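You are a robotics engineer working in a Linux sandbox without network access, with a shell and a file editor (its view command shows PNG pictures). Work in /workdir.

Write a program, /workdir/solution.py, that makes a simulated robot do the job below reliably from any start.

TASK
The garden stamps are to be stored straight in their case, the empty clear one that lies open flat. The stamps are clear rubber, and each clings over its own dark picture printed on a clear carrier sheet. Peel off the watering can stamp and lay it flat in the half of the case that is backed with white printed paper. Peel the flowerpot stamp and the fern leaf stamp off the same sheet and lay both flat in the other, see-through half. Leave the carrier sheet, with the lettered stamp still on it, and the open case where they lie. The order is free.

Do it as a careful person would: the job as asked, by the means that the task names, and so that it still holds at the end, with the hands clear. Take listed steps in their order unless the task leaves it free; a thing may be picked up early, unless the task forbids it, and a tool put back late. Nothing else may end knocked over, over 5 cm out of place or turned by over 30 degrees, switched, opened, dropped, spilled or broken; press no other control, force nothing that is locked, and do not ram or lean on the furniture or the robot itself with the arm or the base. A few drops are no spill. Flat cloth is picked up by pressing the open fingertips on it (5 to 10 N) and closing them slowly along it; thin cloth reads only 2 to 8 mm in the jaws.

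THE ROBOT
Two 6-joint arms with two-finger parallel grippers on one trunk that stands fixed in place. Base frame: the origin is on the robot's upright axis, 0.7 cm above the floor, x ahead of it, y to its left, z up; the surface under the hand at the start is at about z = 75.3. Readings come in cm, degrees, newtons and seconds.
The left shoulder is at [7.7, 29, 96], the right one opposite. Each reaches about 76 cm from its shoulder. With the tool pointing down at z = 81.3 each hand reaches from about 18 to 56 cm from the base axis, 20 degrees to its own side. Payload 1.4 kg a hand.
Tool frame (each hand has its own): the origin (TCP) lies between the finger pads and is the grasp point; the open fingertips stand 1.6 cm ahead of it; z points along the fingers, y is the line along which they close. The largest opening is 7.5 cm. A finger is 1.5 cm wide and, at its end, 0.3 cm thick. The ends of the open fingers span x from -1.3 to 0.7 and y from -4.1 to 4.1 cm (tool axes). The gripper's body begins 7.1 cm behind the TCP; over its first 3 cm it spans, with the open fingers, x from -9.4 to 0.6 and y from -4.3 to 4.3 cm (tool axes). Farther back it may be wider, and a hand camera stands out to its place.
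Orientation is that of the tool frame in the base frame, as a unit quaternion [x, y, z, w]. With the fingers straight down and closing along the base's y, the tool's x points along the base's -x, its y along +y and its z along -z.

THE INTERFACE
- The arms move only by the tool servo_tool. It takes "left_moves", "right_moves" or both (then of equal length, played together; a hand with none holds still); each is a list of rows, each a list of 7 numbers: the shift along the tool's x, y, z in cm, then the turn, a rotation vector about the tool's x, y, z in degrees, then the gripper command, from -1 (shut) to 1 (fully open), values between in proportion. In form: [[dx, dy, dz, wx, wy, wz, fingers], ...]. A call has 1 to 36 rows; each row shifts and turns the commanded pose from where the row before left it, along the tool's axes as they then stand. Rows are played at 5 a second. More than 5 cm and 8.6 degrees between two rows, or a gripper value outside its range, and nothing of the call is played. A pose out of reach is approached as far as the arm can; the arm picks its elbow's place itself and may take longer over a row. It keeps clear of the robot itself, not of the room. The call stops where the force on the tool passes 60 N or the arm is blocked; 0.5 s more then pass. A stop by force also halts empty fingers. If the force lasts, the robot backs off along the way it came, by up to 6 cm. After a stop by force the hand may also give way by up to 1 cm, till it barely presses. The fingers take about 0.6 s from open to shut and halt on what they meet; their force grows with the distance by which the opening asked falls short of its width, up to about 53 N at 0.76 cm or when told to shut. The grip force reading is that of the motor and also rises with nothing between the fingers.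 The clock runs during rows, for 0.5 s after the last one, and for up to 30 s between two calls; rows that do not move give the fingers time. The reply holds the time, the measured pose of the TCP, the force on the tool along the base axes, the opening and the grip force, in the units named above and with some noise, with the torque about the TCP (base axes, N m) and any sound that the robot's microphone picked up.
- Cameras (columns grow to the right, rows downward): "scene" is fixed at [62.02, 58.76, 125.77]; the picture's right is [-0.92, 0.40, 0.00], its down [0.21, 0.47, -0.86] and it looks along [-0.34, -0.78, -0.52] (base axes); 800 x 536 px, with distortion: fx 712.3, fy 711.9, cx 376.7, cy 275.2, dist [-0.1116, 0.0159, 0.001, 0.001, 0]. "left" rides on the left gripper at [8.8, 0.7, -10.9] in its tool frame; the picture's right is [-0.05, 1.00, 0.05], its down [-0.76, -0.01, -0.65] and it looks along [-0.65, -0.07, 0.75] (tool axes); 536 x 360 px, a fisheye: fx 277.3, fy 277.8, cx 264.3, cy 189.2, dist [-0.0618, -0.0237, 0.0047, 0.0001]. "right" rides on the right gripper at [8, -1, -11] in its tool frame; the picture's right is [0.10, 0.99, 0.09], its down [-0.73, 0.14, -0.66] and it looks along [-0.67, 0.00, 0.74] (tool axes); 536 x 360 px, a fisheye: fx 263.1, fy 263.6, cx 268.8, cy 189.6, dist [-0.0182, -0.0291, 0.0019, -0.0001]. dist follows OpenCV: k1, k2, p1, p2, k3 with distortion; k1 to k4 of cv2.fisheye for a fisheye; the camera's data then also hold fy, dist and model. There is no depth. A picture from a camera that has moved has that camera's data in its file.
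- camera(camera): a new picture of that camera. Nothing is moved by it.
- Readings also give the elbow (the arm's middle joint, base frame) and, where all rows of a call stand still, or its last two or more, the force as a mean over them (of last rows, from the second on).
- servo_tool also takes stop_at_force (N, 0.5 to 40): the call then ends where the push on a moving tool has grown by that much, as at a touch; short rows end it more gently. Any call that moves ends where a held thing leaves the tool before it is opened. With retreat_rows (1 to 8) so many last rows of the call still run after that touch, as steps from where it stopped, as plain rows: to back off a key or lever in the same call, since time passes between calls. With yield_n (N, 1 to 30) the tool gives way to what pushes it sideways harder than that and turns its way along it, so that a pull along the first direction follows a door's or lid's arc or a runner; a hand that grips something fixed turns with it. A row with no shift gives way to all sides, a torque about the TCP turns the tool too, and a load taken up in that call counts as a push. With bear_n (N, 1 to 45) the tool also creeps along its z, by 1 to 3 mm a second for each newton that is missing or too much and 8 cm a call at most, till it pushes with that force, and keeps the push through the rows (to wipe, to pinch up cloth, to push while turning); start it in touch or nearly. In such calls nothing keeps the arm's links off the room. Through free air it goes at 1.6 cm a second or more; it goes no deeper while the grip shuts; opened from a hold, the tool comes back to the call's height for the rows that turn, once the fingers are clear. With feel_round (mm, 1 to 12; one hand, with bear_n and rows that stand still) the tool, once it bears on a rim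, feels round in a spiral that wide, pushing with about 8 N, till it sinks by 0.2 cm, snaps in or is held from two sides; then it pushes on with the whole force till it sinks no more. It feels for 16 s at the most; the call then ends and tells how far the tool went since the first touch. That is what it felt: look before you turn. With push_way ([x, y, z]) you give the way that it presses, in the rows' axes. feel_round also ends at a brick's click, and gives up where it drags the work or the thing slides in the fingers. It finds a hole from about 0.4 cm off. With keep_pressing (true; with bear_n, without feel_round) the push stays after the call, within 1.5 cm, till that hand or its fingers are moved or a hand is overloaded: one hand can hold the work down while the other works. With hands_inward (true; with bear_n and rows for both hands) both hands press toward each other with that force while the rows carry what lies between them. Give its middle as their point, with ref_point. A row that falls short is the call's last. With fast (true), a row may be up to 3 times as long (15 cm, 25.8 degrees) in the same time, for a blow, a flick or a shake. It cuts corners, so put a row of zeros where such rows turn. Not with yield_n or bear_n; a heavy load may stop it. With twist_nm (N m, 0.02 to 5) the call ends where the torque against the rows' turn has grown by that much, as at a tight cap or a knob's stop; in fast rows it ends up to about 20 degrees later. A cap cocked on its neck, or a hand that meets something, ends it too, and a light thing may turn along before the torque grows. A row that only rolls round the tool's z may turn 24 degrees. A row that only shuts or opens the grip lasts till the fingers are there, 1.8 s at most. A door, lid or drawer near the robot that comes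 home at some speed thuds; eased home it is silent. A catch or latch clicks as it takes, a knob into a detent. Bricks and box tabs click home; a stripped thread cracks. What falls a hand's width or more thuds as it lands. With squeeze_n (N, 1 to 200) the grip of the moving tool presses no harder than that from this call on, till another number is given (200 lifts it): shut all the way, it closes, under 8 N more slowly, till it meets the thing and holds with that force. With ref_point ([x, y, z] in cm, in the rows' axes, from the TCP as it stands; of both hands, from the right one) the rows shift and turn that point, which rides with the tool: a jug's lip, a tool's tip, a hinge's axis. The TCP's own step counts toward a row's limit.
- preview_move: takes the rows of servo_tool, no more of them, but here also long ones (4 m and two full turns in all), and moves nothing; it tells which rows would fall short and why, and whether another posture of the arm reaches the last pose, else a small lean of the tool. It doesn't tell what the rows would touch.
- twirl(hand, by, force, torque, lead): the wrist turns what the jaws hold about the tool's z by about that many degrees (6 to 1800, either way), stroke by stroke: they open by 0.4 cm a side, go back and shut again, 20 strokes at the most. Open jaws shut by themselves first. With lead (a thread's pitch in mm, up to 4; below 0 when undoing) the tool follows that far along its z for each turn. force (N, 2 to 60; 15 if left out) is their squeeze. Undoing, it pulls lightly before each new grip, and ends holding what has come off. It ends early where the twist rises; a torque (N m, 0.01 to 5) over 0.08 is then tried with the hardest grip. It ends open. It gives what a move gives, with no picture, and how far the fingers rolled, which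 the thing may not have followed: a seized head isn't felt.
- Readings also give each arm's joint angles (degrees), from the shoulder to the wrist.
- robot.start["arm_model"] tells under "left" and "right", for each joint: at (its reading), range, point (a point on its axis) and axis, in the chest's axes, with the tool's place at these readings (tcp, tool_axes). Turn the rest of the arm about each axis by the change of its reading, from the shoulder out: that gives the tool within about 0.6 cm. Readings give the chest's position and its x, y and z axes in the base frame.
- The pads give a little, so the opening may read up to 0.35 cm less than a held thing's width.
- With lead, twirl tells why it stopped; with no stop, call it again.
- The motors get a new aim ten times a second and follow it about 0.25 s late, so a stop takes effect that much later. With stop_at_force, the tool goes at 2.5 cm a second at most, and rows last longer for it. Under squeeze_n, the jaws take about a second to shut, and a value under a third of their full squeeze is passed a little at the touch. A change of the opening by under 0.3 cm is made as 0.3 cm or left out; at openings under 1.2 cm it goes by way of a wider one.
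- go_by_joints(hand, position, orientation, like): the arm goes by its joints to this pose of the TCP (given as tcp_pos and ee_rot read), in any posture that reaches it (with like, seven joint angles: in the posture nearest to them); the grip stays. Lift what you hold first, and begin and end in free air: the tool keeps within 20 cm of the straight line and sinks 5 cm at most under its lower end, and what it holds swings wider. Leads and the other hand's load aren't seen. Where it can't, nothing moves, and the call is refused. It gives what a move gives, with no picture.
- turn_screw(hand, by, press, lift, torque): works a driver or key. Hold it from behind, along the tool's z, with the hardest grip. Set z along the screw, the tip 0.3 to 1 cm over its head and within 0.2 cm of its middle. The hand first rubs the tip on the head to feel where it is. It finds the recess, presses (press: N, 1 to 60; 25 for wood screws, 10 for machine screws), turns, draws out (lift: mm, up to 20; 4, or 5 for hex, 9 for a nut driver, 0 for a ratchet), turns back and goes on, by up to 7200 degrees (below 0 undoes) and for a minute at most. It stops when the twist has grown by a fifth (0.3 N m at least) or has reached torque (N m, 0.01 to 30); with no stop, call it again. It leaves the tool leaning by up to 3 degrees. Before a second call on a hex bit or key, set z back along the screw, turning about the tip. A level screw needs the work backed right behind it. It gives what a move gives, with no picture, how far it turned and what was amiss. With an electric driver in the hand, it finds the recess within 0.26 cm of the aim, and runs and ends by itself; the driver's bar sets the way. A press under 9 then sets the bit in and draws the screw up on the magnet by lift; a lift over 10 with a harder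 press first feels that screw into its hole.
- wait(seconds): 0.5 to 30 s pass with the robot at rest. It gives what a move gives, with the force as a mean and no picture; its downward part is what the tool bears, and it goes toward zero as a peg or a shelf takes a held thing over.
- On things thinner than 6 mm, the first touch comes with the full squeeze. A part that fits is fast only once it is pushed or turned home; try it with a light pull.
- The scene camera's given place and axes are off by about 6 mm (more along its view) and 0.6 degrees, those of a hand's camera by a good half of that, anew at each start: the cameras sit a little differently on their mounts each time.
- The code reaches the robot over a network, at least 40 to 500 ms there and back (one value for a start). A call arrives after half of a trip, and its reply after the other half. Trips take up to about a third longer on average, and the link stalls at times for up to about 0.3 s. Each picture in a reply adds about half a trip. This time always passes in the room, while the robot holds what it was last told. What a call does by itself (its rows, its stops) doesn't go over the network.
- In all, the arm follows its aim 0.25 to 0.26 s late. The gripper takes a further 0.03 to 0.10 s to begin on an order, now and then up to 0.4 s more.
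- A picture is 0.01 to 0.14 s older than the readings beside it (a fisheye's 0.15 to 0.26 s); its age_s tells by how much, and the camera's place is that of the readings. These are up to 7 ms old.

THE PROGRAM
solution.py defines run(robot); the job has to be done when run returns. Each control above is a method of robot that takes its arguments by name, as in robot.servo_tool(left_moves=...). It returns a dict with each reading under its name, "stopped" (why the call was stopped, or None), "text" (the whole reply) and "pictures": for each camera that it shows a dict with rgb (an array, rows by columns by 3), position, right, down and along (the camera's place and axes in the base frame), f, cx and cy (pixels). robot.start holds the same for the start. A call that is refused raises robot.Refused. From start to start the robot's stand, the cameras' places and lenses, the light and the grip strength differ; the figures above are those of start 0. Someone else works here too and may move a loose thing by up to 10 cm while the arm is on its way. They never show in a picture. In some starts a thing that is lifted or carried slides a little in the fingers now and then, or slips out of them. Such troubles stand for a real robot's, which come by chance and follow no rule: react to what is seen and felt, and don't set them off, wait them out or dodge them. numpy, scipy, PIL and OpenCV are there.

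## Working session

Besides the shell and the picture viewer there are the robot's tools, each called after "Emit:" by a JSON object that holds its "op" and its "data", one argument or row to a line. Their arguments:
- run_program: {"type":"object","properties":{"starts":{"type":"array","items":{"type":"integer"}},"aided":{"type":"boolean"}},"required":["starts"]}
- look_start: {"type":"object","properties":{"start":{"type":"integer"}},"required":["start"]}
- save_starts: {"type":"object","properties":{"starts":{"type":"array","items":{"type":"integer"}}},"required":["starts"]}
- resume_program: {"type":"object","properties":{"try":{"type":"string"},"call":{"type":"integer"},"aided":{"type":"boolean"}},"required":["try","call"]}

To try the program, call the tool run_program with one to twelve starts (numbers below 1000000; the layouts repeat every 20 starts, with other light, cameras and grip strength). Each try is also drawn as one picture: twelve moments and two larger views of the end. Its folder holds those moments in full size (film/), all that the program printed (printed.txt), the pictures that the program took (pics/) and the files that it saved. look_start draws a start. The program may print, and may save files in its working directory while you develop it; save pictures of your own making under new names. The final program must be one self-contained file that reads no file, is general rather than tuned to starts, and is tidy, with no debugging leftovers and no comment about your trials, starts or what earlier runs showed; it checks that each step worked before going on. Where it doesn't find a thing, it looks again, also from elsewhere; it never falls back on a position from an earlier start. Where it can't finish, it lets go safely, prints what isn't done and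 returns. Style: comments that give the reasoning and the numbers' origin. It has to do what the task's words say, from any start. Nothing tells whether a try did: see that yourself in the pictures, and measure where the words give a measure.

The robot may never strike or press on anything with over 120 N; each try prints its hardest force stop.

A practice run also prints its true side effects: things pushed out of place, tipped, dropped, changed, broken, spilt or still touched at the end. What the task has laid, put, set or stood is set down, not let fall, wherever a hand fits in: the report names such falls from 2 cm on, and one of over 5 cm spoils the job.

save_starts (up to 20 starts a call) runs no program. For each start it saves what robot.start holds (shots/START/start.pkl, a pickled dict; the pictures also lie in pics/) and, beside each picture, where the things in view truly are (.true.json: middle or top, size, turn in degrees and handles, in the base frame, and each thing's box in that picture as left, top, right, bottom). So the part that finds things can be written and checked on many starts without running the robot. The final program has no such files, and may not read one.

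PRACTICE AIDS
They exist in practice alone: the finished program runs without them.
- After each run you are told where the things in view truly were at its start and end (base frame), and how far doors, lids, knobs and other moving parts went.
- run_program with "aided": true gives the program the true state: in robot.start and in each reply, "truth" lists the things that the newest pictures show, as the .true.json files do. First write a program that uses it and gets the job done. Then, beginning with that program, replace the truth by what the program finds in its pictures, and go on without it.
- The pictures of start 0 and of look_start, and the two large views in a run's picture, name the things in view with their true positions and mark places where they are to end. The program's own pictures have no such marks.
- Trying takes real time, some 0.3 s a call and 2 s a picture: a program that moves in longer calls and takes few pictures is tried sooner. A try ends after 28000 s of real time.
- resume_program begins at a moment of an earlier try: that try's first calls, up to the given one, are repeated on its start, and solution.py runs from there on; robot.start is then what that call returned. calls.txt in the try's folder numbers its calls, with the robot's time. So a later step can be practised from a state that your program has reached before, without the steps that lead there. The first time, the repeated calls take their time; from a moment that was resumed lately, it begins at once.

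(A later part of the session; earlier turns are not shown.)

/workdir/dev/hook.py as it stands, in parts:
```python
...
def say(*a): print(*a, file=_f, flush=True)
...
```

```bash
cd /workdir && cat src/a_geometry.py src/b_things.py src/c_vision.py
```

```text
from typing import Callable, NamedTuple

import cv2
import numpy as np
from numpy.linalg import inv, norm
from scipy.optimize import least_squares, lsq_linear
from scipy.spatial.transform import Rotation


class Trouble(Exception):
    """A step can't go on; the text says why."""


class HeldUp(Trouble):
    """The robot has stopped a move."""


# ------------------------------------------------------------------------------ geometry

def turn(vector):
    return Rotation.from_rotvec(vector, degrees=True).as_matrix()


def turn_vector(matrix):
    return Rotation.from_matrix(matrix).as_rotvec(degrees=True)


def pose(position=(0, 0, 0), rotation=np.eye(3)):
    result = np.eye(4)
    result[:3, :3], result[:3, 3] = rotation, position
    return result


def level(position, yaw):
    return pose(position, turn([0, 0, yaw]))


def yaw_of(frame):
    return np.degrees(np.arctan2(-frame[0, 1], frame[1, 1]))


def raised(frame, height):
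    return pose([0, 0, height]) @ frame


def apply(frame, points):
    return np.asarray(points) @ frame[:3, :3].T + frame[:3, 3]


def grid(half_x, half_y, step):
    """Points of the plane z = 0 round the origin; rows run along x, columns along y."""
    rows, columns = round(half_x / step), round(half_y / step)
    x, y = np.mgrid[-rows:rows + 1, -columns:columns + 1] * step
    return np.dstack([x, y, 0 * x])


def blur(image, sigma):
    return cv2.GaussianBlur(np.float32(image), (0, 0), sigma)


def blur_within(image, mask, sigma):
    return blur(image * mask, sigma) / (blur(mask, sigma) + 1e-4)


def disc(size):
    return cv2.getStructuringElement(cv2.MORPH_ELLIPSE, (size, size))


# ------------------------------------------------------------------- what the things look like
# Shapes are distance functions, negative inside. Their measures are those of the printed
# pictures, the sheet and the case in rectified top views.

def box(x, y, half_x, half_y):
    return np.maximum(abs(x) - half_x, abs(y) - half_y)


def oval(x, y, long, short, degrees):
    c, s = np.cos(np.radians(degrees)), np.sin(np.radians(degrees))
    return (np.hypot((x * c + y * s) / long, (y * c - x * s) / short) - 1) * short


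def stroke(x, y, x0, y0, x1, y1, radius):
    dx, dy = x1 - x0, y1 - y0
    t = np.clip(((x - x0) * dx + (y - y0) * dy) / (dx * dx + dy * dy), 0, 1)
    return np.hypot(x - x0 - t * dx, y - y0 - t * dy) - radius


def pot_print(x, y):
    return np.minimum(box(x, y + 0.32, 1.12 + 0.17 * y, 1.03), box(x, y - 1.09, 1.44, 0.29))


def fern_print(x, y):
    leaves = [oval(abs(x) - 0.49, y + 1.83 - 0.7 * i, 0.525, 0.245, 35) for i in range(6)]
    return np.min(leaves + [oval(x, y - 2.1, 0.53, 0.25, 90), box(x, y + 2.3, 0.04, 0.3)], axis=0)


def fern_outline(x, y):
    return np.minimum(fern_print(x, y), box(x, y, 0.85, 1.85))


def can_outline(x, y):
    spout, rose = stroke(x, y, 1.18, -0.92, 3.25, 1.36, 0.19), oval(x - 3.25, y - 1.36, 0.52, 0.22, -41)
    return np.min([box(x, y, 1.44, 1.53), np.hypot(x + 1.4, y - 0.1) - 0.99, spout, rose], axis=0)


def can_print(x, y):
    heart = oval(abs(x) - 0.12, y - 0.03, 0.58, 0.36, 44)
    hoops = np.minimum(box(x, y + 1.06, 1.44, 0.04), box(x, y - 0.99, 1.44, 0.04))
    inside_handle = np.maximum(np.hypot(x + 1.4, y - 0.1) - 0.78, x + 1.44)
    return np.max([can_outline(x, y), -heart, -hoops, -inside_handle], axis=0)


def lettering(x, y):
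    return box(x, y - 0.6, 2.9, 0.9)


def sheet_outline(x, y):
    return box(x, y, *SHEET_HALF)


def sheet_border(x, y):
    """The sheet's glinting edge, and the strips of tape along its two ends."""
    return np.maximum(sheet_outline(x, y), -box(x, y, SHEET_HALF[0], SHEET_HALF[1] - 0.7)) + 0.1


def case_walls(x, y):
    """The rim, and the spine with its hinges."""
    return np.minimum(abs(box(x, y, *CASE_HALF)), box(x, y, CASE_HALF[0], 1.4))


def clearance(points, things):
    """The distance from each point to the nearest of `things`, which are a pose and a shape each."""
    return np.min([shape(*np.moveaxis(apply(inv(frame), points), -1, 0)[:2]) for frame, shape in things], axis=0)


class Stamp(NamedTuple):
    name: str
    picture: Callable  # its dark print
    outline: Callable  # the print without its holes; the rubber stands out by RUBBER_MARGIN
    home: tuple        # where it clings, in the sheet's frame
    widths: tuple      # between the jaws, along its y and along its x
    grip: float        # where along its x it is pinched for peeling
    slim: bool         # whether the jaws meet it only at two narrow points
    spot: tuple        # where it goes, in the case's frame


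RUBBER_MARGIN = 0.12
# The case's frame: origin midway between the trays, x along the spine, y toward the white half.
CASE_HALF = (9.35, 14.0)
TRAY_HALF = (9.1, 6.2)
TRAY_Y = 7.45
# The fern needs the finest aim, so it goes last: bare prints are sharper landmarks than covered ones.
STAMPS = [
    Stamp('watering can', can_print, can_outline, (-0.9, 5.0), (3.3, 4.0), -0.9, False, (-2.5, TRAY_Y)),
    Stamp('flowerpot', pot_print, pot_print, (-2.2, -5.83), (3.0, 2.5), -0.7, False, (-3.0, -TRAY_Y)),
    Stamp('fern leaf', fern_print, fern_outline, (2.05, -4.43), (5.45, 2.0), 0.0, True, (3.5, -TRAY_Y)),
]

# The sheet's frame: origin in its middle, x from the pot toward the fern, y toward the can.
SHEET_HALF = (4.6, 8.8)
PIXEL = 0.025  # cm per pixel of the sheet's drawing, finer than any camera sees it
EDGE_ZONE = len(STAMPS) + 1


def draw_sheet():
    """The sheet's log brightness, the zone round each print and its edge, and what is drawn at all."""
    x, y, _ = np.moveaxis(grid(6.5, 10.5, PIXEL), -1, 0)
    prints = [stamp.picture(x - stamp.home[0], y - stamp.home[1]) < 0 for stamp in STAMPS]
    edge = box(x, y, *SHEET_HALF)
    shade = -0.85 * sum(prints) + 0.25 * (abs(edge) < 0.05)
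    zone = np.uint8(EDGE_ZONE * (abs(edge) < 0.3))
    for number, inked in enumerate(prints, 1):
        zone[cv2.dilate(np.uint8(inked), np.ones((49, 49))) > 0] = number
    return blur(shade, 1.5), zone, np.uint8((edge < 0.3) & (lettering(x, y) > 0.2))


SHADE, ZONE, DRAWN = draw_sheet()
SOFT_SHADE = blur(SHADE, 10)


def look_up(drawing, points, how=cv2.INTER_NEAREST):
    at = points[..., 1::-1] / PIXEL + np.array(drawing.shape[::-1]) // 2
    return cv2.remap(drawing, np.float32(at), None, how)


# ------------------------------------------------------------------------------ seeing

class View:
    """A picture with its lens. `camera` is always the camera's pose in the frame of the points."""

    def __init__(self, picture):
        rgb = np.float32(picture['rgb']) + 4
        self.grey, self.tint = rgb.mean(axis=2), rgb[..., 0] - rgb[..., 2]
        # In logarithms, contrasts depend neither on the light's strength nor on its colour.
        self.log, self.warmth = np.log(self.grey), np.log(rgb[..., :2].mean(axis=2) / rgb[..., 2])
        axes = np.array([picture['right'], picture['down'], picture['along']]).T
        self.pose = pose(picture['position'], Rotation.from_matrix(axes).as_matrix())
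        self.fisheye = picture['model'] == 'fisheye'
        self.dist = np.float64(picture['dist'])
        self.focal = np.array([picture['f'], picture['fy']])
        self.centre = np.array([picture['cx'], picture['cy']])
        rows, columns = self.grey.shape
        self.offsets = np.dstack(np.meshgrid(np.arange(columns), np.arange(rows))) - self.centre
        # `free` marks the usable pixels; a fisheye's corners are black.
        self.free = np.uint8(norm(self.offsets, axis=2) < (columns / 2 - 15 if self.fisheye else np.inf))

    def pixels(self, points, camera):
        x, y, z = np.moveaxis(apply(inv(camera), points), -1, 0)
        k, r = self.dist, np.hypot(x, y) + 1e-9
        # The lens polynomials fold back far outside the picture, so the angle is capped out there.
        angle = np.minimum(np.arctan2(r, z), 1.3 if self.fisheye else 0.9)
        if self.fisheye:
            s = angle * np.polyval([*k[::-1], 1], angle ** 2) / r
            u, v = x * s, y * s
        else:
            x, y, r2 = x * np.tan(angle) / r, y * np.tan(angle) / r, np.tan(angle) ** 2
            s = np.polyval([k[4], k[1], k[0], 1], r2)
            u = x * s + 2 * k[2] * x * y + k[3] * (r2 + 2 * x * x)
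            v = y * s + 2 * k[3] * x * y + k[2] * (r2 + 2 * y * y)
        return np.stack([u, v], axis=-1) * self.focal + self.centre

    def rays(self, window):
        spots = self.offsets[window] / self.focal
        undistort = cv2.fisheye.undistortPoints if self.fisheye else cv2.undistortPoints
        flat = undistort(spots.reshape(-1, 1, 2), np.eye(3), self.dist).reshape(spots.shape)
        return np.dstack([flat, np.ones(flat.shape[:2])])

    def top_view(self, image, points, camera):
        """`image` at a grid of points, and which of them the picture shows."""
        at = np.float32(self.pixels(points, camera))
        shown = cv2.remap(np.float32(self.free), at, None, cv2.INTER_LINEAR) > 0.99
        return cv2.remap(blur(image, 0.7), at, None, cv2.INTER_LINEAR, borderMode=cv2.BORDER_REPLICATE), shown

    def hide(self, corners, camera):
        """Marks a convex block as in the way. Its edges bend in a fisheye, hence the midpoints."""
        corners = np.asarray(corners)
        points = (corners[:, None] + corners[None]).reshape(-1, 3) / 2
        cv2.fillConvexPoly(self.free, cv2.convexHull(np.int32(self.pixels(points, camera))), 0)


def correlate(image, shown, pattern, window, grain):
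    """Normalised correlation of `pattern`, within `window`, with the shown part of `image`.

    `grain` is a contrast too faint to count, which keeps plain surfaces from matching. What is
    hidden lowers the score, so a sliver at the picture's border can't win.
    """
    def total(values, weights):
        return cv2.filter2D(np.float32(values * shown), -1, np.float32(weights * window), borderType=cv2.BORDER_CONSTANT)

    pattern = pattern - pattern[window].mean()
    count, first = total(1, 1) + 1, total(image, 1)
    spread = np.maximum(total(image ** 2, 1) - first ** 2 / count, 0) + grain ** 2 * window.sum()
    return (total(image, pattern) - first * total(1, pattern) / count) / np.sqrt(spread) / norm(pattern[window])


def best_places(score, places, around, yaws):
    """The best of `places` for each yaw, best first. `score` maps the turned grid `around` to a score map."""
    found = []
    for yaw in yaws:
        scores = score(around @ turn([0, 0, yaw]))
        best = np.unravel_index(scores.argmax(), scores.shape)
        found.append((float(scores[best]), level(places[best], yaw)))
    return sorted(found, key=lambda item: -item[0])


def search_sheet(view, camera, reach, yaws):
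    """Rough poses of the sheet within `reach` of the origin, from its pattern of small dark patches."""
    places = grid(reach + 8, reach + 8, 0.25)
    top, shown = view.top_view(view.log, places, camera)
    dark = blur(np.maximum(-cv2.morphologyEx(top, cv2.MORPH_BLACKHAT, np.ones((15, 15))), -0.9) * shown, 1)

    def score(points):
        window = (box(points[..., 0], points[..., 1], 4.4, 8.2) < 0) & (look_up(DRAWN, points) > 0)
        return correlate(dark, shown, look_up(SOFT_SHADE, points), window, 0.055)

    return best_places(score, places, grid(9, 9, 0.25), yaws)


def fit_sheet(view, camera, tilt_known=False):
    """Refines the camera's pose in the sheet's frame till the drawn sheet covers the seen one.

    Returns the correlation of the prints and the pose. It is a Gauss-Newton fit on band-passed
    pictures, coarse to fine; each zone gets its own contrast, as a stamp pales its print.
    """
    first, match = camera, 0.0
    tilt_weight = 100 if tilt_known else 0.05
    prior = np.diag([0.1, 0.1, 0.1, tilt_weight, tilt_weight, 0.01])  # 1 / (expected error)^2
    for sigma in (6, 3, 1.2) if view.fisheye else (3, 1.2):
        fine = sigma < 2
        outline = np.maximum(view.pixels(grid(5.5, 9.9, 1.1).reshape(-1, 3), camera), 0).astype(int)
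        (u0, v0), (u1, v1) = outline.min(axis=0), outline.max(axis=0)
        window = np.s_[v0:v1, u0:u1]
        if min(view.log[window].shape) < 12:
            return 0.0, camera
        rays = view.rays(window)
        for _ in range(8):
            turned = rays @ camera[:3, :3].T
            hits = camera[:3, 3] + turned * camera[2, 3] / np.maximum(-turned[..., 2:], 0.02)
            valid = look_up(DRAWN, hits) * view.free[window]
            zone = look_up(ZONE, hits) * valid
            use = (zone > 0) & ((zone != EDGE_ZONE) | fine)
            if use.sum() < 300:
                return 0.0, camera
            seen, drawn = (blur_within(image, valid, sigma) - blur_within(image, valid, 3 * sigma)
                           for image in (view.log[window], blur(look_up(SHADE, hits, cv2.INTER_LINEAR), 0.7)))
            slope = np.stack(np.gradient(drawn)[::-1], axis=-1)[use]
            seen, drawn, zone, hits = seen[use], drawn[use], zone[use], hits[use]
            contrast = np.clip(np.bincount(zone, seen * drawn) / (np.bincount(zone, drawn ** 2) + 1e-6), 0.3, 2)[zone]
            drawn, slope = drawn * contrast, slope * contrast[:, None]
            prints = zone != EDGE_ZONE
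            match = float(seen[prints] @ drawn[prints] / (norm(seen[prints]) * norm(drawn[prints]) + 1e-9))

            here = view.pixels(hits, camera)
            jacobian = np.stack([((here - view.pixels(hits, pose(d[:3], turn(d[3:])) @ camera)) * slope).sum(axis=1)
                                 for d in 0.01 * np.eye(6)], axis=1) / 0.01
            misfit = seen - drawn
            # Outliers (glints, shadows) count less, and pixels blurred together count as one.
            weight = 1 / (1 + (misfit / (0.04 if fine else 0.1)) ** 2)
            weight /= 4 * np.pi * sigma ** 2 * max(np.mean(misfit ** 2), 0.02 ** 2)
            moved = camera @ inv(first)
            step = np.linalg.solve(jacobian.T @ (jacobian * weight[:, None]) + prior,
                                   jacobian.T @ (weight * misfit) - prior @ np.r_[moved[:3, 3], turn_vector(moved[:3, :3])])
            camera = pose(step[:3], turn(step[3:])) @ camera
            if abs(step * [5, 5, 5, 1, 1, 1]).max() < 0.02 * sigma ** 2:
                break
    return match, camera


def locate_sheet(view, camera, reach, yaws):
    """As `fit_sheet`, for a sheet that may lie up to `reach` from where `camera` has it."""
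    guesses = []
    for height in (-1.5, 0, 1.5):  # the readings' heights are out by as much
        score, found = search_sheet(view, raised(camera, height), reach, yaws)[0]
        guesses.append((score, inv(found) @ raised(camera, height)))
    return fit_sheet(view, max(guesses, key=lambda guess: guess[0])[1])


def search_case(view, camera, reach, yaws):
    """Score and pose of the case: white paper beside a bare half with a thin bright rim.

    Both have to match, since loose white card looks like the paper but has no rim next to it.
    """
    places = grid(reach + 15, reach + 15, 0.3)
    top, shown = view.top_view(view.log, places, camera)
    lines = blur(np.minimum(cv2.morphologyEx(top, cv2.MORPH_TOPHAT, np.ones((5, 5))), 0.3), 1)

    def score(points):
        x, y = points[..., 0], points[..., 1]
        rim = box(x, y, *CASE_HALF)
        paper_match = correlate(top - top.mean(), shown, 1.0 * ((rim < 0) & (y > -0.5)), rim < 2, 0.1)
        rim_match = correlate(lines, shown, np.exp(-(rim / 0.5) ** 2), (rim < 2) & (y < -2), 0.01)
        return np.sqrt(np.maximum(paper_match, 0) * np.maximum(rim_match, 0))

    return best_places(score, places, grid(19.5, 19.5, 0.3), yaws)[0]


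CELL = 0.1  # cm per pixel of the top views in which rubber is sought


def print_is_bare(stamp, before, now):
    """Whether the stamp's print has darkened against its surroundings: without the rubber it does, by 0.16 to 0.3.

    `before` and `now` are a view and its camera in the sheet's frame each, from about the same place.
    """
    offsets = grid(4.5, 4.5, CELL)
    places = offsets + [*stamp.home, 0]
    (old, old_shown), (new, shown) = (view.top_view(view.log, places, camera) for view, camera in (before, now))
    x, y, shown = offsets[..., 0], offsets[..., 1], shown & old_shown
    ink = shown & (stamp.picture(x, y) < -0.1)
    blank = shown & (abs(stamp.outline(x, y) - 0.8) < 0.4) & (look_up(SOFT_SHADE, places) > -0.05)
    return ink.any() and np.median((new - old)[blank]) - np.median((new - old)[ink]) > 0.08


def haze_on_mat(view, camera, places, sheet):
    """A top view that is about 1 under rubber and 0 elsewhere, and where it shows the sheet or its mat.

    All mixtures of ink and mat lie on one line of tint against brightness. Rubber lays a beige haze
    over both, which puts them off that line by 4 % of the mat's brightness.
    """
    on_sheet = clearance(places, [(sheet, sheet_outline)]) < 0
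    # The blurred brightness is there because cameras render colour less sharply.
    terms = np.dstack([view.grey, blur(view.grey, 2), np.ones_like(view.grey), view.tint])
    samples, shown = view.top_view(terms, apply(sheet, grid(4.2, 7.8, CELL)), camera)
    if shown.mean() < 0.05:
        return np.zeros(on_sheet.shape), np.uint8(on_sheet)
    samples = bare = samples[shown]
    brightness = np.median(samples[:, 0])
    for _ in range(4):
        weights = np.r_[-np.linalg.lstsq(bare[:, :3], bare[:, 3], rcond=None)[0], 1] / (0.04 * brightness)
        bare = samples[samples @ weights < 0.3]
    haze, top = (view.top_view(image, places, camera)[0] for image in (terms @ weights, view.log))
    like_mat = (abs(blur(top, 1) - np.log(brightness)) < 0.3) & (blur(haze, 2) < 2.5)
    return haze, cv2.morphologyEx(np.uint8(on_sheet | like_mat), cv2.MORPH_OPEN, disc(21))


def glints(top):
    """The thin bright lines of a top view, less those that run straight for 7 cm as wood grain does."""
    lines = blur(np.minimum(cv2.morphologyEx(top, cv2.MORPH_TOPHAT, disc(7)), 0.15), 1)
    long_lines = [cv2.morphologyEx(cv2.dilate(lines, disc(5)), cv2.MORPH_OPEN, np.ones(size))
                  for size in ((71, 1), (1, 71))]
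    return np.maximum(lines - np.maximum(*long_lines), 0)


def steps(image, mask):
    """Steps as sharp as the rubber's edge, without the finer grain and the softer shadows."""
    return blur_within(image, mask, 2) - blur_within(image, mask, 9)


def search_stamp(stamp, view, camera, centre, sheet, others):
    """Score and pose of `stamp` near `centre`; all poses are in the case's frame.

    Clear rubber shows differently on each ground: on the dark desk and in the clear tray by its
    edges that face the camera and shine, on the mat and on the white paper by its beige haze.
    """
    places = grid(9, 9, CELL) + [*centre, 0.15]
    (top, shown), (warmth, _) = (view.top_view(image, places, camera) for image in (view.log, view.warmth))
    shown &= camera[2, 3] > 0.3 * norm(camera[:3, 3] - places, axis=2)  # flatter views smear too much
    shown &= clearance(places, others + [(sheet, sheet_border)]) > 0.45
    haze, like_mat = haze_on_mat(view, camera, places, sheet)
    white_tray = box(places[..., 0], places[..., 1] - TRAY_Y, *TRAY_HALF)
    desk = shown & (white_tray > 0) & (cv2.dilate(like_mat, disc(7)) == 0)
    mat = shown & (white_tray > 0) & (cv2.erode(like_mat, disc(7)) > 0)
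    paper = shown & (white_tray < -0.7)
    lines, haze, warmth = glints(top), steps(haze, mat), steps(warmth, paper)
    toward_camera = (camera[:2, 3] - centre) / norm(camera[:2, 3] - centre)

    def score(points):
        edge = stamp.outline(points[..., 0], points[..., 1]) - RUBBER_MARGIN
        facing = np.dstack(np.gradient(edge, CELL)) @ toward_camera
        shine = np.exp(-(edge / 0.16) ** 2) * np.clip(0.5 + 1.5 * facing, 0, 1)
        window, whole = edge < 0.8, np.ones(edge.shape)
        matches = [correlate(lines, desk, shine, window, 0.008),
                   correlate(haze, mat, steps((edge < 0) + shine, whole), window, 0.07),
                   correlate(warmth, paper, steps(edge < 0, whole), window, 0.0012)]
        return norm(np.maximum(matches, 0), axis=0)  # the shares of the grounds add up in squares

    return best_places(score, places, grid(4.8, 4.8, CELL), range(0, 360, 5))[0]
```

```bash
cd /workdir && grep -v -e '^FIT' -e '^CASE' -e touch_down runs/028_start9/say.txt | cut -c1-170 | sed -n 1,75p
```

```text
## 
0 fern:
1 l park 29.90,28.06,92.03 a-0.1,14.8,0.2 e-0.1,0.1,0.0 F2,-1,1 w7.51,0 fern(2.0,-4.4) y0 t0 z0.0-0.3 sh0.0,0.0,0.0
2 r park 29.84,-28.05,91.99 a-0.3,14.5,-0.2 e-0.2,-0.0,-0.0 F3,1,1 w7.51,0 fern(2.0,-4.4) y0 t0 z0.0-0.3 sh0.0,0.0,0.0
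4 l survey_sheet 56.47,5.88,83.84 a-0.6,21.9,-0.1 e0.0,-0.0,-0.1 F-4,3,-0 w7.51,0 fern(2.0,-4.4) y0 t0 z0.0-0.3 sh0.0,0.0,0.0
## cal0.05
7 l hover 62.40,2.78,80.78 a2.6,33.7,-0.2 e0.0,-0.0,-0.0 F2,-0,0 w6.59,0 fern(2.0,-4.4) y0 t0 z0.0-0.3 sh0.0,0.0,0.0
26 l lift_off 61.84,2.75,76.63 a2.9,34.1,-0.0 e0.1,0.1,0.2 F-4,2,1 w6.59,0 fern(2.0,-4.4) y0 t0 z0.1-0.3 sh0.0,0.0,0.0
27 l lift_off 61.94,2.67,76.85 a2.9,34.5,-0.2 e0.2,-0.0,0.0 F2,-1,0 w6.59,0 fern(2.0,-4.4) y0 t0 z0.1-0.3 sh0.0,0.0,0.0
28 l lift_off 61.87,2.69,76.91 a2.8,34.1,-0.0 e0.1,0.0,-0.3 F-7,5,0 w6.59,0 fern(2.0,-4.4) y0 t0 z0.1-0.3 sh0.0,0.0,0.0
29 l stand_on 61.50,2.98,78.96 a2.7,33.3,0.5 e-0.1,0.4,-1.3 F-1,0,-4 w6.59,0 fern(2.0,-4.4) y0 t0 z0.1-0.3 sh0.0,0.0,0.0
49 l stand_on 61.37,2.63,76.12 a2.7,34.0,0.3 e2.8,-1.1,3.8 F-5,2,5 w6.59,0 fern(2.0,-4.4) y0 t0 z0.1-0.3 sh0.0,0.0,0.0
## | l34 n41 x-0.04
50 l pinch 61.37,2.68,76.10 a2.6,33.8,0.3 e2.8,-1.1,3.8 F-6,3,4 w6.07,0 fern(2.0,-4.4) y0 t0 z0.1-0.3 sh0.0,0.0,0.0
51 l pinch 61.33,2.61,76.10 a2.6,33.8,0.3 e2.8,-1.1,3.8 F-4,3,6 w5.77,1 fern(2.0,-4.4) y0 t0 z0.1-0.3 sh0.0,0.0,0.0
52 l pinch 61.32,2.64,76.10 a2.6,33.6,0.3 e2.8,-1.1,3.8 F-6,4,6 w5.51,11 fern(2.0,-4.4) y0 t0 z0.0-0.3 sh0.0,0.0,0.0
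53 l pinch 61.32,2.64,76.10 a2.6,33.6,0.3 e2.8,-1.1,3.8 F-7,3,5 w5.51,11 fern(2.1,-4.4) y0 t0 z0.0-0.3 sh-0.1,0.0,0.0
54 l pinch 61.32,2.64,76.10 a2.6,33.6,0.3 e2.8,-1.1,3.8 F-6,4,6 w5.51,11 fern(2.1,-4.4) y0 t0 z0.0-0.3 sh-0.1,0.0,0.0
## w5.51@54
55 l work 61.31,2.79,76.07 a2.6,33.6,0.7 e3.2,-1.8,4.1 F-7,4,5 w5.51,10 fern(2.1,-4.4) y0 t0 z0.0-0.3 sh-0.1,0.0,0.0
56 l work 61.32,2.79,76.10 a2.4,33.7,1.0 e3.3,-2.2,4.3 F5,-3,6 w5.51,11 fern(2.1,-4.4) y0 t0 z0.0-0.3 sh-0.1,0.0,0.0
57 l work 61.29,2.78,76.11 a2.0,33.9,1.2 e3.4,-2.5,4.4 F2,-1,6 w5.51,11 fern(2.1,-4.4) y0 t0 z0.0-0.3 sh-0.1,0.0,0.0
58 l work 61.38,2.68,76.55 a1.7,34.4,1.6 e0.0,0.0,0.0 F-2,1,0 w4.88,0 fern(2.1,-4.4) y0 t0 z0.0-0.3 sh0.2,-0.1,0.0 stopped in row 1 (left hand): the held thing left the t
## LEFT@58:work
59 l pinch 61.23,2.76,76.72 a1.6,33.9,1.8 e-0.1,0.1,0.2 F-8,5,0 w4.29,0 fern(2.1,-4.4) y0 t0 z0.0-0.3 sh0.2,0.0,0.0
60 l pinch 61.36,2.63,76.65 a1.7,34.4,1.6 e-0.0,-0.1,0.1 F7,-4,1 w4.0,0 fern(2.1,-4.4) y0 t0 z0.0-0.3 sh0.2,0.0,0.0
61 l pinch 61.36,2.61,76.61 a1.6,34.5,1.4 e-0.0,-0.1,0.1 F-3,2,2 w3.7,0 fern(2.0,-4.4) y0 t0 z0.0-0.3 sh0.3,0.0,0.0
62 l pinch 61.35,2.58,76.64 a1.6,34.5,1.4 e-0.0,-0.1,0.1 F0,-0,1 w3.4,0 fern(2.0,-4.4) y0 t0 z0.0-0.3 sh0.3,0.1,0.0
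## w3.4@62
63 l lift_off 61.24,2.74,76.66 a1.6,34.0,1.6 e-0.1,0.2,0.0 F1,-1,-0 w3.4,0 fern(2.0,-4.4) y0 t0 z0.0-0.3 sh0.3,0.1,0.0
64 l lift_off 61.12,2.74,76.76 a1.6,33.9,1.7 e-0.2,0.2,-0.3 F-3,1,-0 w3.4,0 fern(2.0,-4.4) y0 t0 z0.0-0.3 sh0.3,0.1,0.0
65 l lift_off 61.04,2.78,76.92 a1.6,33.6,1.8 e-0.3,0.2,-0.5 F-9,6,0 w3.4,0 fern(2.0,-4.4) y0 t0 z0.0-0.3 sh0.3,0.1,0.0
66 l lift_off 61.08,2.71,77.27 a1.5,33.7,1.9 e-0.3,0.1,-0.6 F-2,1,-1 w3.4,0 fern(2.0,-4.4) y0 t0 z0.0-0.3 sh0.3,0.1,0.0
67 l _run 61.11,2.78,78.90 a2.3,33.2,1.4 e-0.2,0.1,-0.2 F-5,3,1 w3.4,0 fern(2.0,-4.4) y0 t0 z0.0-0.3 sh0.3,0.1,0.0
## C-[34 s4:0.3:0.3]
69 l _run 61.10,2.72,78.88 a2.4,33.2,1.1 e-0.2,0.1,-0.2 F3,-2,-1 w6.99,0 fern(2.0,-4.4) y0 t0 z0.0-0.3 sh0.3,0.1,0.0
## fern(2.0,-4.4) y0
70 l hover 62.14,3.04,81.17 a2.9,34.0,0.7 e0.1,0.2,0.3 F-7,4,-0 w6.59,0 fern(2.0,-4.4) y0 t0 z0.0-0.3 sh0.3,0.1,0.0
87 l lift_off 62.14,3.33,76.65 a3.3,33.1,0.3 e-0.1,0.1,0.1 F-13,6,2 w6.59,0 fern(2.0,-4.4) y0 t0 z0.0-0.3 sh0.3,0.1,0.0
88 l lift_off 62.04,3.36,76.86 a3.2,32.9,0.5 e-0.2,0.1,-0.1 F-8,3,0 w6.59,0 fern(2.0,-4.4) y0 t0 z0.0-0.3 sh0.3,0.1,0.0
89 l lift_off 62.10,3.40,77.30 a3.2,32.9,0.5 e-0.2,0.2,-0.1 F-7,4,0 w6.59,0 fern(2.0,-4.4) y0 t0 z0.0-0.3 sh0.3,0.1,0.0
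90 l stand_on 62.29,3.36,80.22 a3.2,32.9,0.7 e-0.0,0.4,-0.1 F-5,3,0 w6.59,0 fern(2.0,-4.4) y0 t0 z0.0-0.3 sh0.3,0.1,0.0
106 l lift_off 62.41,2.94,76.53 a3.1,33.8,0.1 e-0.2,0.1,-0.1 F-8,4,1 w6.59,0 fern(2.0,-4.4) y0 t0 z0.0-0.3 sh0.3,0.1,0.0
107 l lift_off 62.52,3.01,76.97 a3.2,33.9,-0.1 e-0.1,0.2,-0.0 F-8,4,-1 w6.59,0 fern(2.0,-4.4) y0 t0 z0.0-0.3 sh0.3,0.1,0.0
108 l lift_off 62.32,3.03,76.90 a3.0,33.5,0.2 e-0.3,0.2,-0.5 F-5,3,0 w6.59,0 fern(2.0,-4.4) y0 t0 z0.0-0.3 sh0.3,0.1,0.0
109 l lift_off 62.43,3.05,77.46 a3.1,33.5,0.2 e-0.2,0.2,-0.3 F-6,3,-0 w6.59,0 fern(2.0,-4.4) y0 t0 z0.0-0.3 sh0.3,0.1,0.0
110 l stand_on 62.04,3.33,79.49 a3.0,32.9,0.6 e-0.3,0.3,-1.3 F8,-5,-3 w6.59,0 fern(2.0,-4.4) y0 t0 z0.0-0.3 sh0.3,0.1,0.0
126 l stand_on 61.69,3.05,76.14 a3.0,32.8,0.4 e2.4,-1.2,3.7 F1,-1,5 w6.59,0 fern(2.1,-4.4) y0 t0 z0.0-0.3 sh0.2,0.1,0.0
## | l33 n55 x-0.05
127 l pinch 61.68,3.07,76.14 a3.0,32.8,0.4 e2.4,-1.1,3.7 F-2,1,6 w6.03,1 fern(2.1,-4.4) y0 t0 z0.0-0.3 sh0.2,0.1,0.0
128 l pinch 61.67,3.04,76.14 a2.9,32.8,0.5 e2.4,-1.2,3.7 F-6,3,6 w5.77,3 fern(2.1,-4.4) y0 t0 z0.0-0.3 sh0.2,0.1,0.0
129 l pinch 61.87,2.86,76.50 a2.8,33.3,0.1 e0.0,0.0,0.0 F3,-1,1 w5.25,0 fern(2.1,-4.4) y0 t0 z0.0-0.3 sh0.4,0.1,0.0 stopped in row 2 (left hand): the held thing left the 
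130 l pinch 61.58,2.90,76.11 a2.8,32.6,0.3 e2.3,-1.3,3.6 F4,-3,6 w5.25,0 fern(2.1,-4.4) y0 t0 z0.0-0.3 sh0.4,0.1,0.0
131 l pinch 61.58,2.90,76.11 a2.8,32.6,0.3 e2.3,-1.3,3.6 F5,-4,5 w5.25,0 fern(2.1,-4.4) y0 t0 z0.0-0.3 sh0.4,0.1,0.0
132 l pinch 61.56,2.97,76.20 a2.8,32.5,0.5 e2.3,-1.2,3.7 F4,-3,6 w4.81,5 fern(2.1,-4.4) y0 t0 z0.0-0.3 sh0.4,0.2,0.0
## w4.81@132
133 l lift_off 61.46,2.99,76.38 a2.8,32.2,0.5 e-0.1,0.0,0.2 F-2,0,2 w4.7,0 fern(2.0,-4.4) y0 t0 z0.0-0.3 sh0.5,0.2,0.0
134 l lift_off 61.46,2.98,76.43 a2.7,32.2,0.4 e-0.1,0.0,-0.2 F0,0,1 w4.7,0 fern(2.0,-4.4) y0 t0 z0.0-0.3 sh0.5,0.2,0.0
135 l lift_off 61.41,3.03,76.46 a2.7,32.0,0.5 e-0.1,0.1,-0.5 F-6,4,-0 w4.7,0 fern(2.0,-4.4) y0 t0 z0.0-0.3 sh0.5,0.2,0.0
136 l lift_off 61.27,3.11,76.48 a2.7,31.8,0.8 e-0.3,0.1,-0.9 F1,-0,-1 w4.7,1 fern(2.0,-4.4) y0 t0 z0.0-0.3 sh0.5,0.2,0.0
137 l lift_off 61.04,3.22,76.82 a2.8,31.3,1.1 e-0.5,0.2,-1.0 F-10,7,-0 w4.7,0 fern(2.0,-4.4) y0 t0 z0.0-0.3 sh0.5,0.2,0.0
138 l let_go 61.05,3.23,76.71 a2.8,31.3,1.1 e-0.5,0.3,-1.1 F6,-4,-1 w6.81,0 fern(2.0,-4.4) y0 t0 z0.0-0.3 sh0.5,0.2,0.0
139 l let_go 61.73,3.37,82.50 a3.0,32.5,0.6 e0.2,0.4,0.2 F-2,2,1 w6.81,0 fern(2.0,-4.4) y0 t0 z0.0-0.3 sh0.5,0.2,0.0
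140 l hover 61.30,3.08,79.64 a2.8,32.0,0.6 e-0.6,0.2,-1.3 F7,-4,-1 w6.51,0 fern(2.0,-4.4) y0 t0 z0.0-0.3 sh0.5,0.2,0.0
167 l lift_off 62.32,2.93,76.39 a3.0,35.0,-0.4 e-0.1,0.2,0.0 F-10,6,2 w6.51,0 fern(2.0,-4.4) y0 t0 z0.0-0.3 sh0.6,0.2,0.0
168 l lift_off 62.33,2.82,76.48 a2.8,35.2,-0.5 e-0.1,0.1,-0.3 F0,-0,-1 w6.51,0 fern(2.0,-4.4) y0 t0 z0.0-0.3 sh0.6,0.2,0.0
169 l lift_off 62.31,2.81,76.47 a2.8,35.2,-0.5 e-0.1,0.0,-0.7 F0,-1,-1 w6.51,0 fern(2.0,-4.4) y0 t0 z0.0-0.3 sh0.6,0.2,0.0
170 l lift_off 61.95,2.99,76.59 a2.9,34.2,0.1 e-0.5,0.2,-1.0 F-4,2,-1 w6.51,0 fern(2.0,-4.4) y0 t0 z0.0-0.3 sh0.6,0.2,0.0
171 l lift_off 61.75,3.03,76.61 a2.7,33.8,0.3 e-0.7,0.3,-1.3 F-9,6,-1 w6.51,0 fern(2.0,-4.4) y0 t0 z0.0-0.3 sh0.6,0.2,0.0
172 l lift_off 61.96,3.01,77.24 a2.8,34.1,0.3 e-0.4,0.2,-1.1 F4,-2,-3 w6.51,0 fern(2.0,-4.4) y0 t0 z0.0-0.3 sh0.6,0.2,0.0
173 l stand_on 61.74,2.99,79.78 a2.8,33.6,0.5 e-0.4,0.3,-1.6 F-0,1,-2 w6.51,0 fern(2.0,-4.4) y0 t0 z0.0-0.3 sh0.6,0.2,0.0
199 l stand_on 62.04,2.89,76.13 a2.6,34.2,-0.0 e2.7,-1.3,3.9 F6,-5,7 w6.51,0 fern(2.1,-4.4) y0 t0 z0.0-0.3 sh0.5,0.3,0.0
## | l34 n58 x0.14
200 l pinch 62.00,2.99,76.08 a2.7,34.1,0.2 e2.7,-1.2,3.9 F-8,5,6 w6.22,0 fern(2.1,-4.4) y0 t0 z0.0-0.3 sh0.5,0.2,0.0
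201 l pinch 61.97,2.98,76.11 a2.8,34.0,0.2 e2.6,-1.2,3.9 F-5,4,5 w5.74,2 fern(2.1,-4.4) y0 t0 z0.0-0.3 sh0.5,0.2,0.0
```

```bash
cd /workdir && cat > dev/t30.py <<'E'
import sys,re,glob
for d in sorted(glob.glob('runs/'+sys.argv[1]+'*')):
    print(d); cur=[]
    for l in open(d+'/say.txt'):
        p=l.split()
        if len(p)>8 and p[2] in('work','work_loose'):
            a=p[4][1:].split(','); z=float(p[3].split(',')[2])
            if not cur: z0,r0=z,float(a[2])
            cur.append(f"{float(a[2])-r0:.1f}/{z-z0:.1f}/{p[7][1:].split(',')[0]}/{p[11].split('-')[-1]}"+('!' if 'stopped' in l else ''))
        elif re.match(r'## [A-Z][+-]',l):
            print('  ',p[1],' '.join(cur[2:])); cur=[]
E
python3 dev/t30.py 028_start38; python3 dev/t30.py 028_start0;  python3 dev/t30.py 028_start9; python3 dev/t30.py 028_start4
```

```text
runs/028_start38
   A+[14 0.3/0.0/5.53/0.3 0.6/0.0/5.51/0.3 1.3/0.2/4.6/1.7! 0.2/0.0/4.6/1.6
   B-[15 
   C-[14 0.2/-0.0/5.49/0.3 0.3/0.0/5.49/0.3 0.7/0.0/5.51/0.3 1.2/0.0/5.51/0.4 3.4/0.2/5.34/0.3 3.7/0.2/4.73/0.3!
   D+[14 -0.2/-0.0/5.53/0.3 -0.6/0.0/5.53/0.3 -0.7/0.1/4.54/1.8! -1.0/0.1/4.88/1.6! 0.0/-0.0/4.71/1.7
   A-[19 0.5/-0.1/5.49/0.3 0.6/-0.1/5.49/0.3 0.7/-0.0/5.49/0.3 2.9/0.1/5.34/0.3 2.4/0.2/5.04/0.3! 1.3/0.1/5.04/0.3
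   B-[20 0.4/0.0/5.53/0.3 0.8/0.0/5.53/0.3 1.1/0.0/5.53/0.3 1.5/0.0/5.53/0.4 1.9/0.1/5.53/0.4 1.9/0.1/5.53/0.4 3.0/0.3/4.03/0.3!
   C-[20 0.2/0.0/5.53/0.3 0.9/0.0/5.51/0.4 1.2/-0.0/5.51/0.4 2.1/0.0/5.53/0.3 2.1/0.3/4.81/0.3!
   D+[19 -0.2/-0.0/5.49/0.3 -0.6/0.0/5.49/0.3 -0.6/0.0/5.49/0.3 -1.7/0.1/5.28/1.0 -2.3/0.2/4.71/1.7! -0.5/0.0/4.71/1.6
runs/028_start0
   A+[30 0.1/0.0/5.52/0.4 0.4/0.0/5.52/0.4 1.2/0.1/5.06/1.4 -0.2/-0.0/4.76/1.6
   B-[28 0.3/-0.0/5.52/0.4 0.4/-0.0/5.52/0.4 0.7/0.0/5.52/0.4 1.0/0.0/5.52/0.4 1.5/0.1/5.52/0.4 2.1/0.2/5.52/0.4 2.9/0.2/5.36/0.4 4.1/0.5/4.76/0.4!
   C-[29 0.3/0.0/5.75/0.4 0.5/0.0/5.75/0.4 1.1/0.1/5.75/0.4 1.8/0.2/5.75/0.4 3.2/0.3/5.75/0.4 4.0/0.3/5.75/0.4 5.9/0.5/5.75/0.4
   D+[28 -0.2/0.0/5.5/0.4 -0.7/0.0/5.24/1.1 -0.9/0.3/4.71/1.8! -0.2/-0.1/4.69/1.6
   A-[27 0.3/-0.0/5.36/0.4 0.9/0.0/5.29/0.4 1.2/0.0/5.29/0.4 3.1/0.1/4.83/0.4 1.9/0.1/4.83/0.4
   B-[25 0.6/0.0/5.5/0.4 0.8/0.0/5.5/0.4 1.1/0.0/5.5/0.4 1.7/0.0/5.5/0.5 2.0/0.0/5.5/0.5 1.8/0.5/5.04/0.4!
   C+[28 0.2/-0.0/5.52/0.4 1.1/0.0/5.52/0.5 1.4/0.4/4.6/1.8!
   D-[22 -0.6/0.0/5.27/0.4 -1.1/0.1/5.2/0.4 -1.7/0.1/5.01/0.4 -0.9/0.4/4.83/0.4! -0.5/0.1/4.83/0.4
runs/028_start9
   C-[34 0.5/0.0/5.51/0.3 0.9/0.5/4.88/0.3!
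   D-[34 -0.5/0.0/5.51/0.3 -0.9/0.1/5.51/0.3 -1.3/0.1/5.51/0.3 -2.0/0.1/5.51/0.3 -4.0/0.6/4.74/0.3! -2.1/0.1/4.74/0.3
   A-[37 
   B-[39 0.4/-0.0/5.51/0.3 0.7/-0.0/5.51/0.4 1.4/-0.1/5.51/0.4 3.1/0.5/3.7/0.4!
   C-[35 1.1/0.5/4.85/0.3!
   D-[35 -0.3/-0.0/6.51/0.3 -0.5/0.0/6.51/0.3 -1.1/0.1/6.51/0.3 -1.9/0.1/6.51/0.3 -3.0/0.2/6.51/0.3 -4.8/0.3/6.51/0.3 -5.9/0.4/6.51/0.3 -0.4/0.0/6.47/0.3
   A-[37 1.0/0.5/4.85/0.4! 0.4/-0.1/4.85/0.4
   B-[39 
runs/028_start4
   C-[44 0.7/0.1/6.53/0.3 1.5/0.1/6.53/0.3 2.0/0.1/6.53/0.3 2.3/0.2/6.53/0.3 3.1/0.2/6.53/0.3 3.7/0.3/6.53/0.3 4.2/0.3/6.53/0.3
   D-[47 -0.2/-0.1/5.53/0.3 -1.2/-0.1/5.53/0.3 -2.1/-0.1/5.53/0.4 -2.8/0.8/4.88/0.3! -1.4/0.1/4.88/0.3
   A+[46 0.4/0.0/5.53/0.3 0.8/0.0/5.53/0.3 0.8/0.6/4.69/1.9! 0.0/0.0/4.71/1.6
   B+[42 0.6/-0.1/5.51/0.3 0.6/-0.1/5.53/0.3 1.0/-0.1/5.51/0.3 1.4/-0.1/5.51/0.3 2.3/0.0/5.36/0.9 2.8/0.5/3.5/2.4!
   C-[40 0.3/-0.0/5.42/0.3 0.8/-0.0/5.42/0.4 1.4/-0.0/5.41/0.4 1.8/0.5/4.69/0.3!
   D+[38 -0.2/0.0/5.51/0.3 -0.5/0.0/5.51/0.3 -1.4/0.1/5.1/1.3 -1.3/0.4/4.57/1.9! 0.2/0.0/4.59/1.7
   A+[40 0.5/-0.1/5.51/0.3 0.5/-0.0/5.51/0.3 1.1/0.0/5.51/0.4 1.5/0.0/5.51/0.4 2.2/0.5/4.73/1.8! 2.5/0.5/4.73/1.8! 0.5/0.1/4.71/1.5
   B+[38 0.3/-0.0/5.49/0.3 0.4/-0.1/5.49/0.3 1.0/-0.1/5.51/0.3 1.3/-0.0/5.51/0.4 1.9/-0.0/5.41/0.7 3.3/0.0/3.72/2.1
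```

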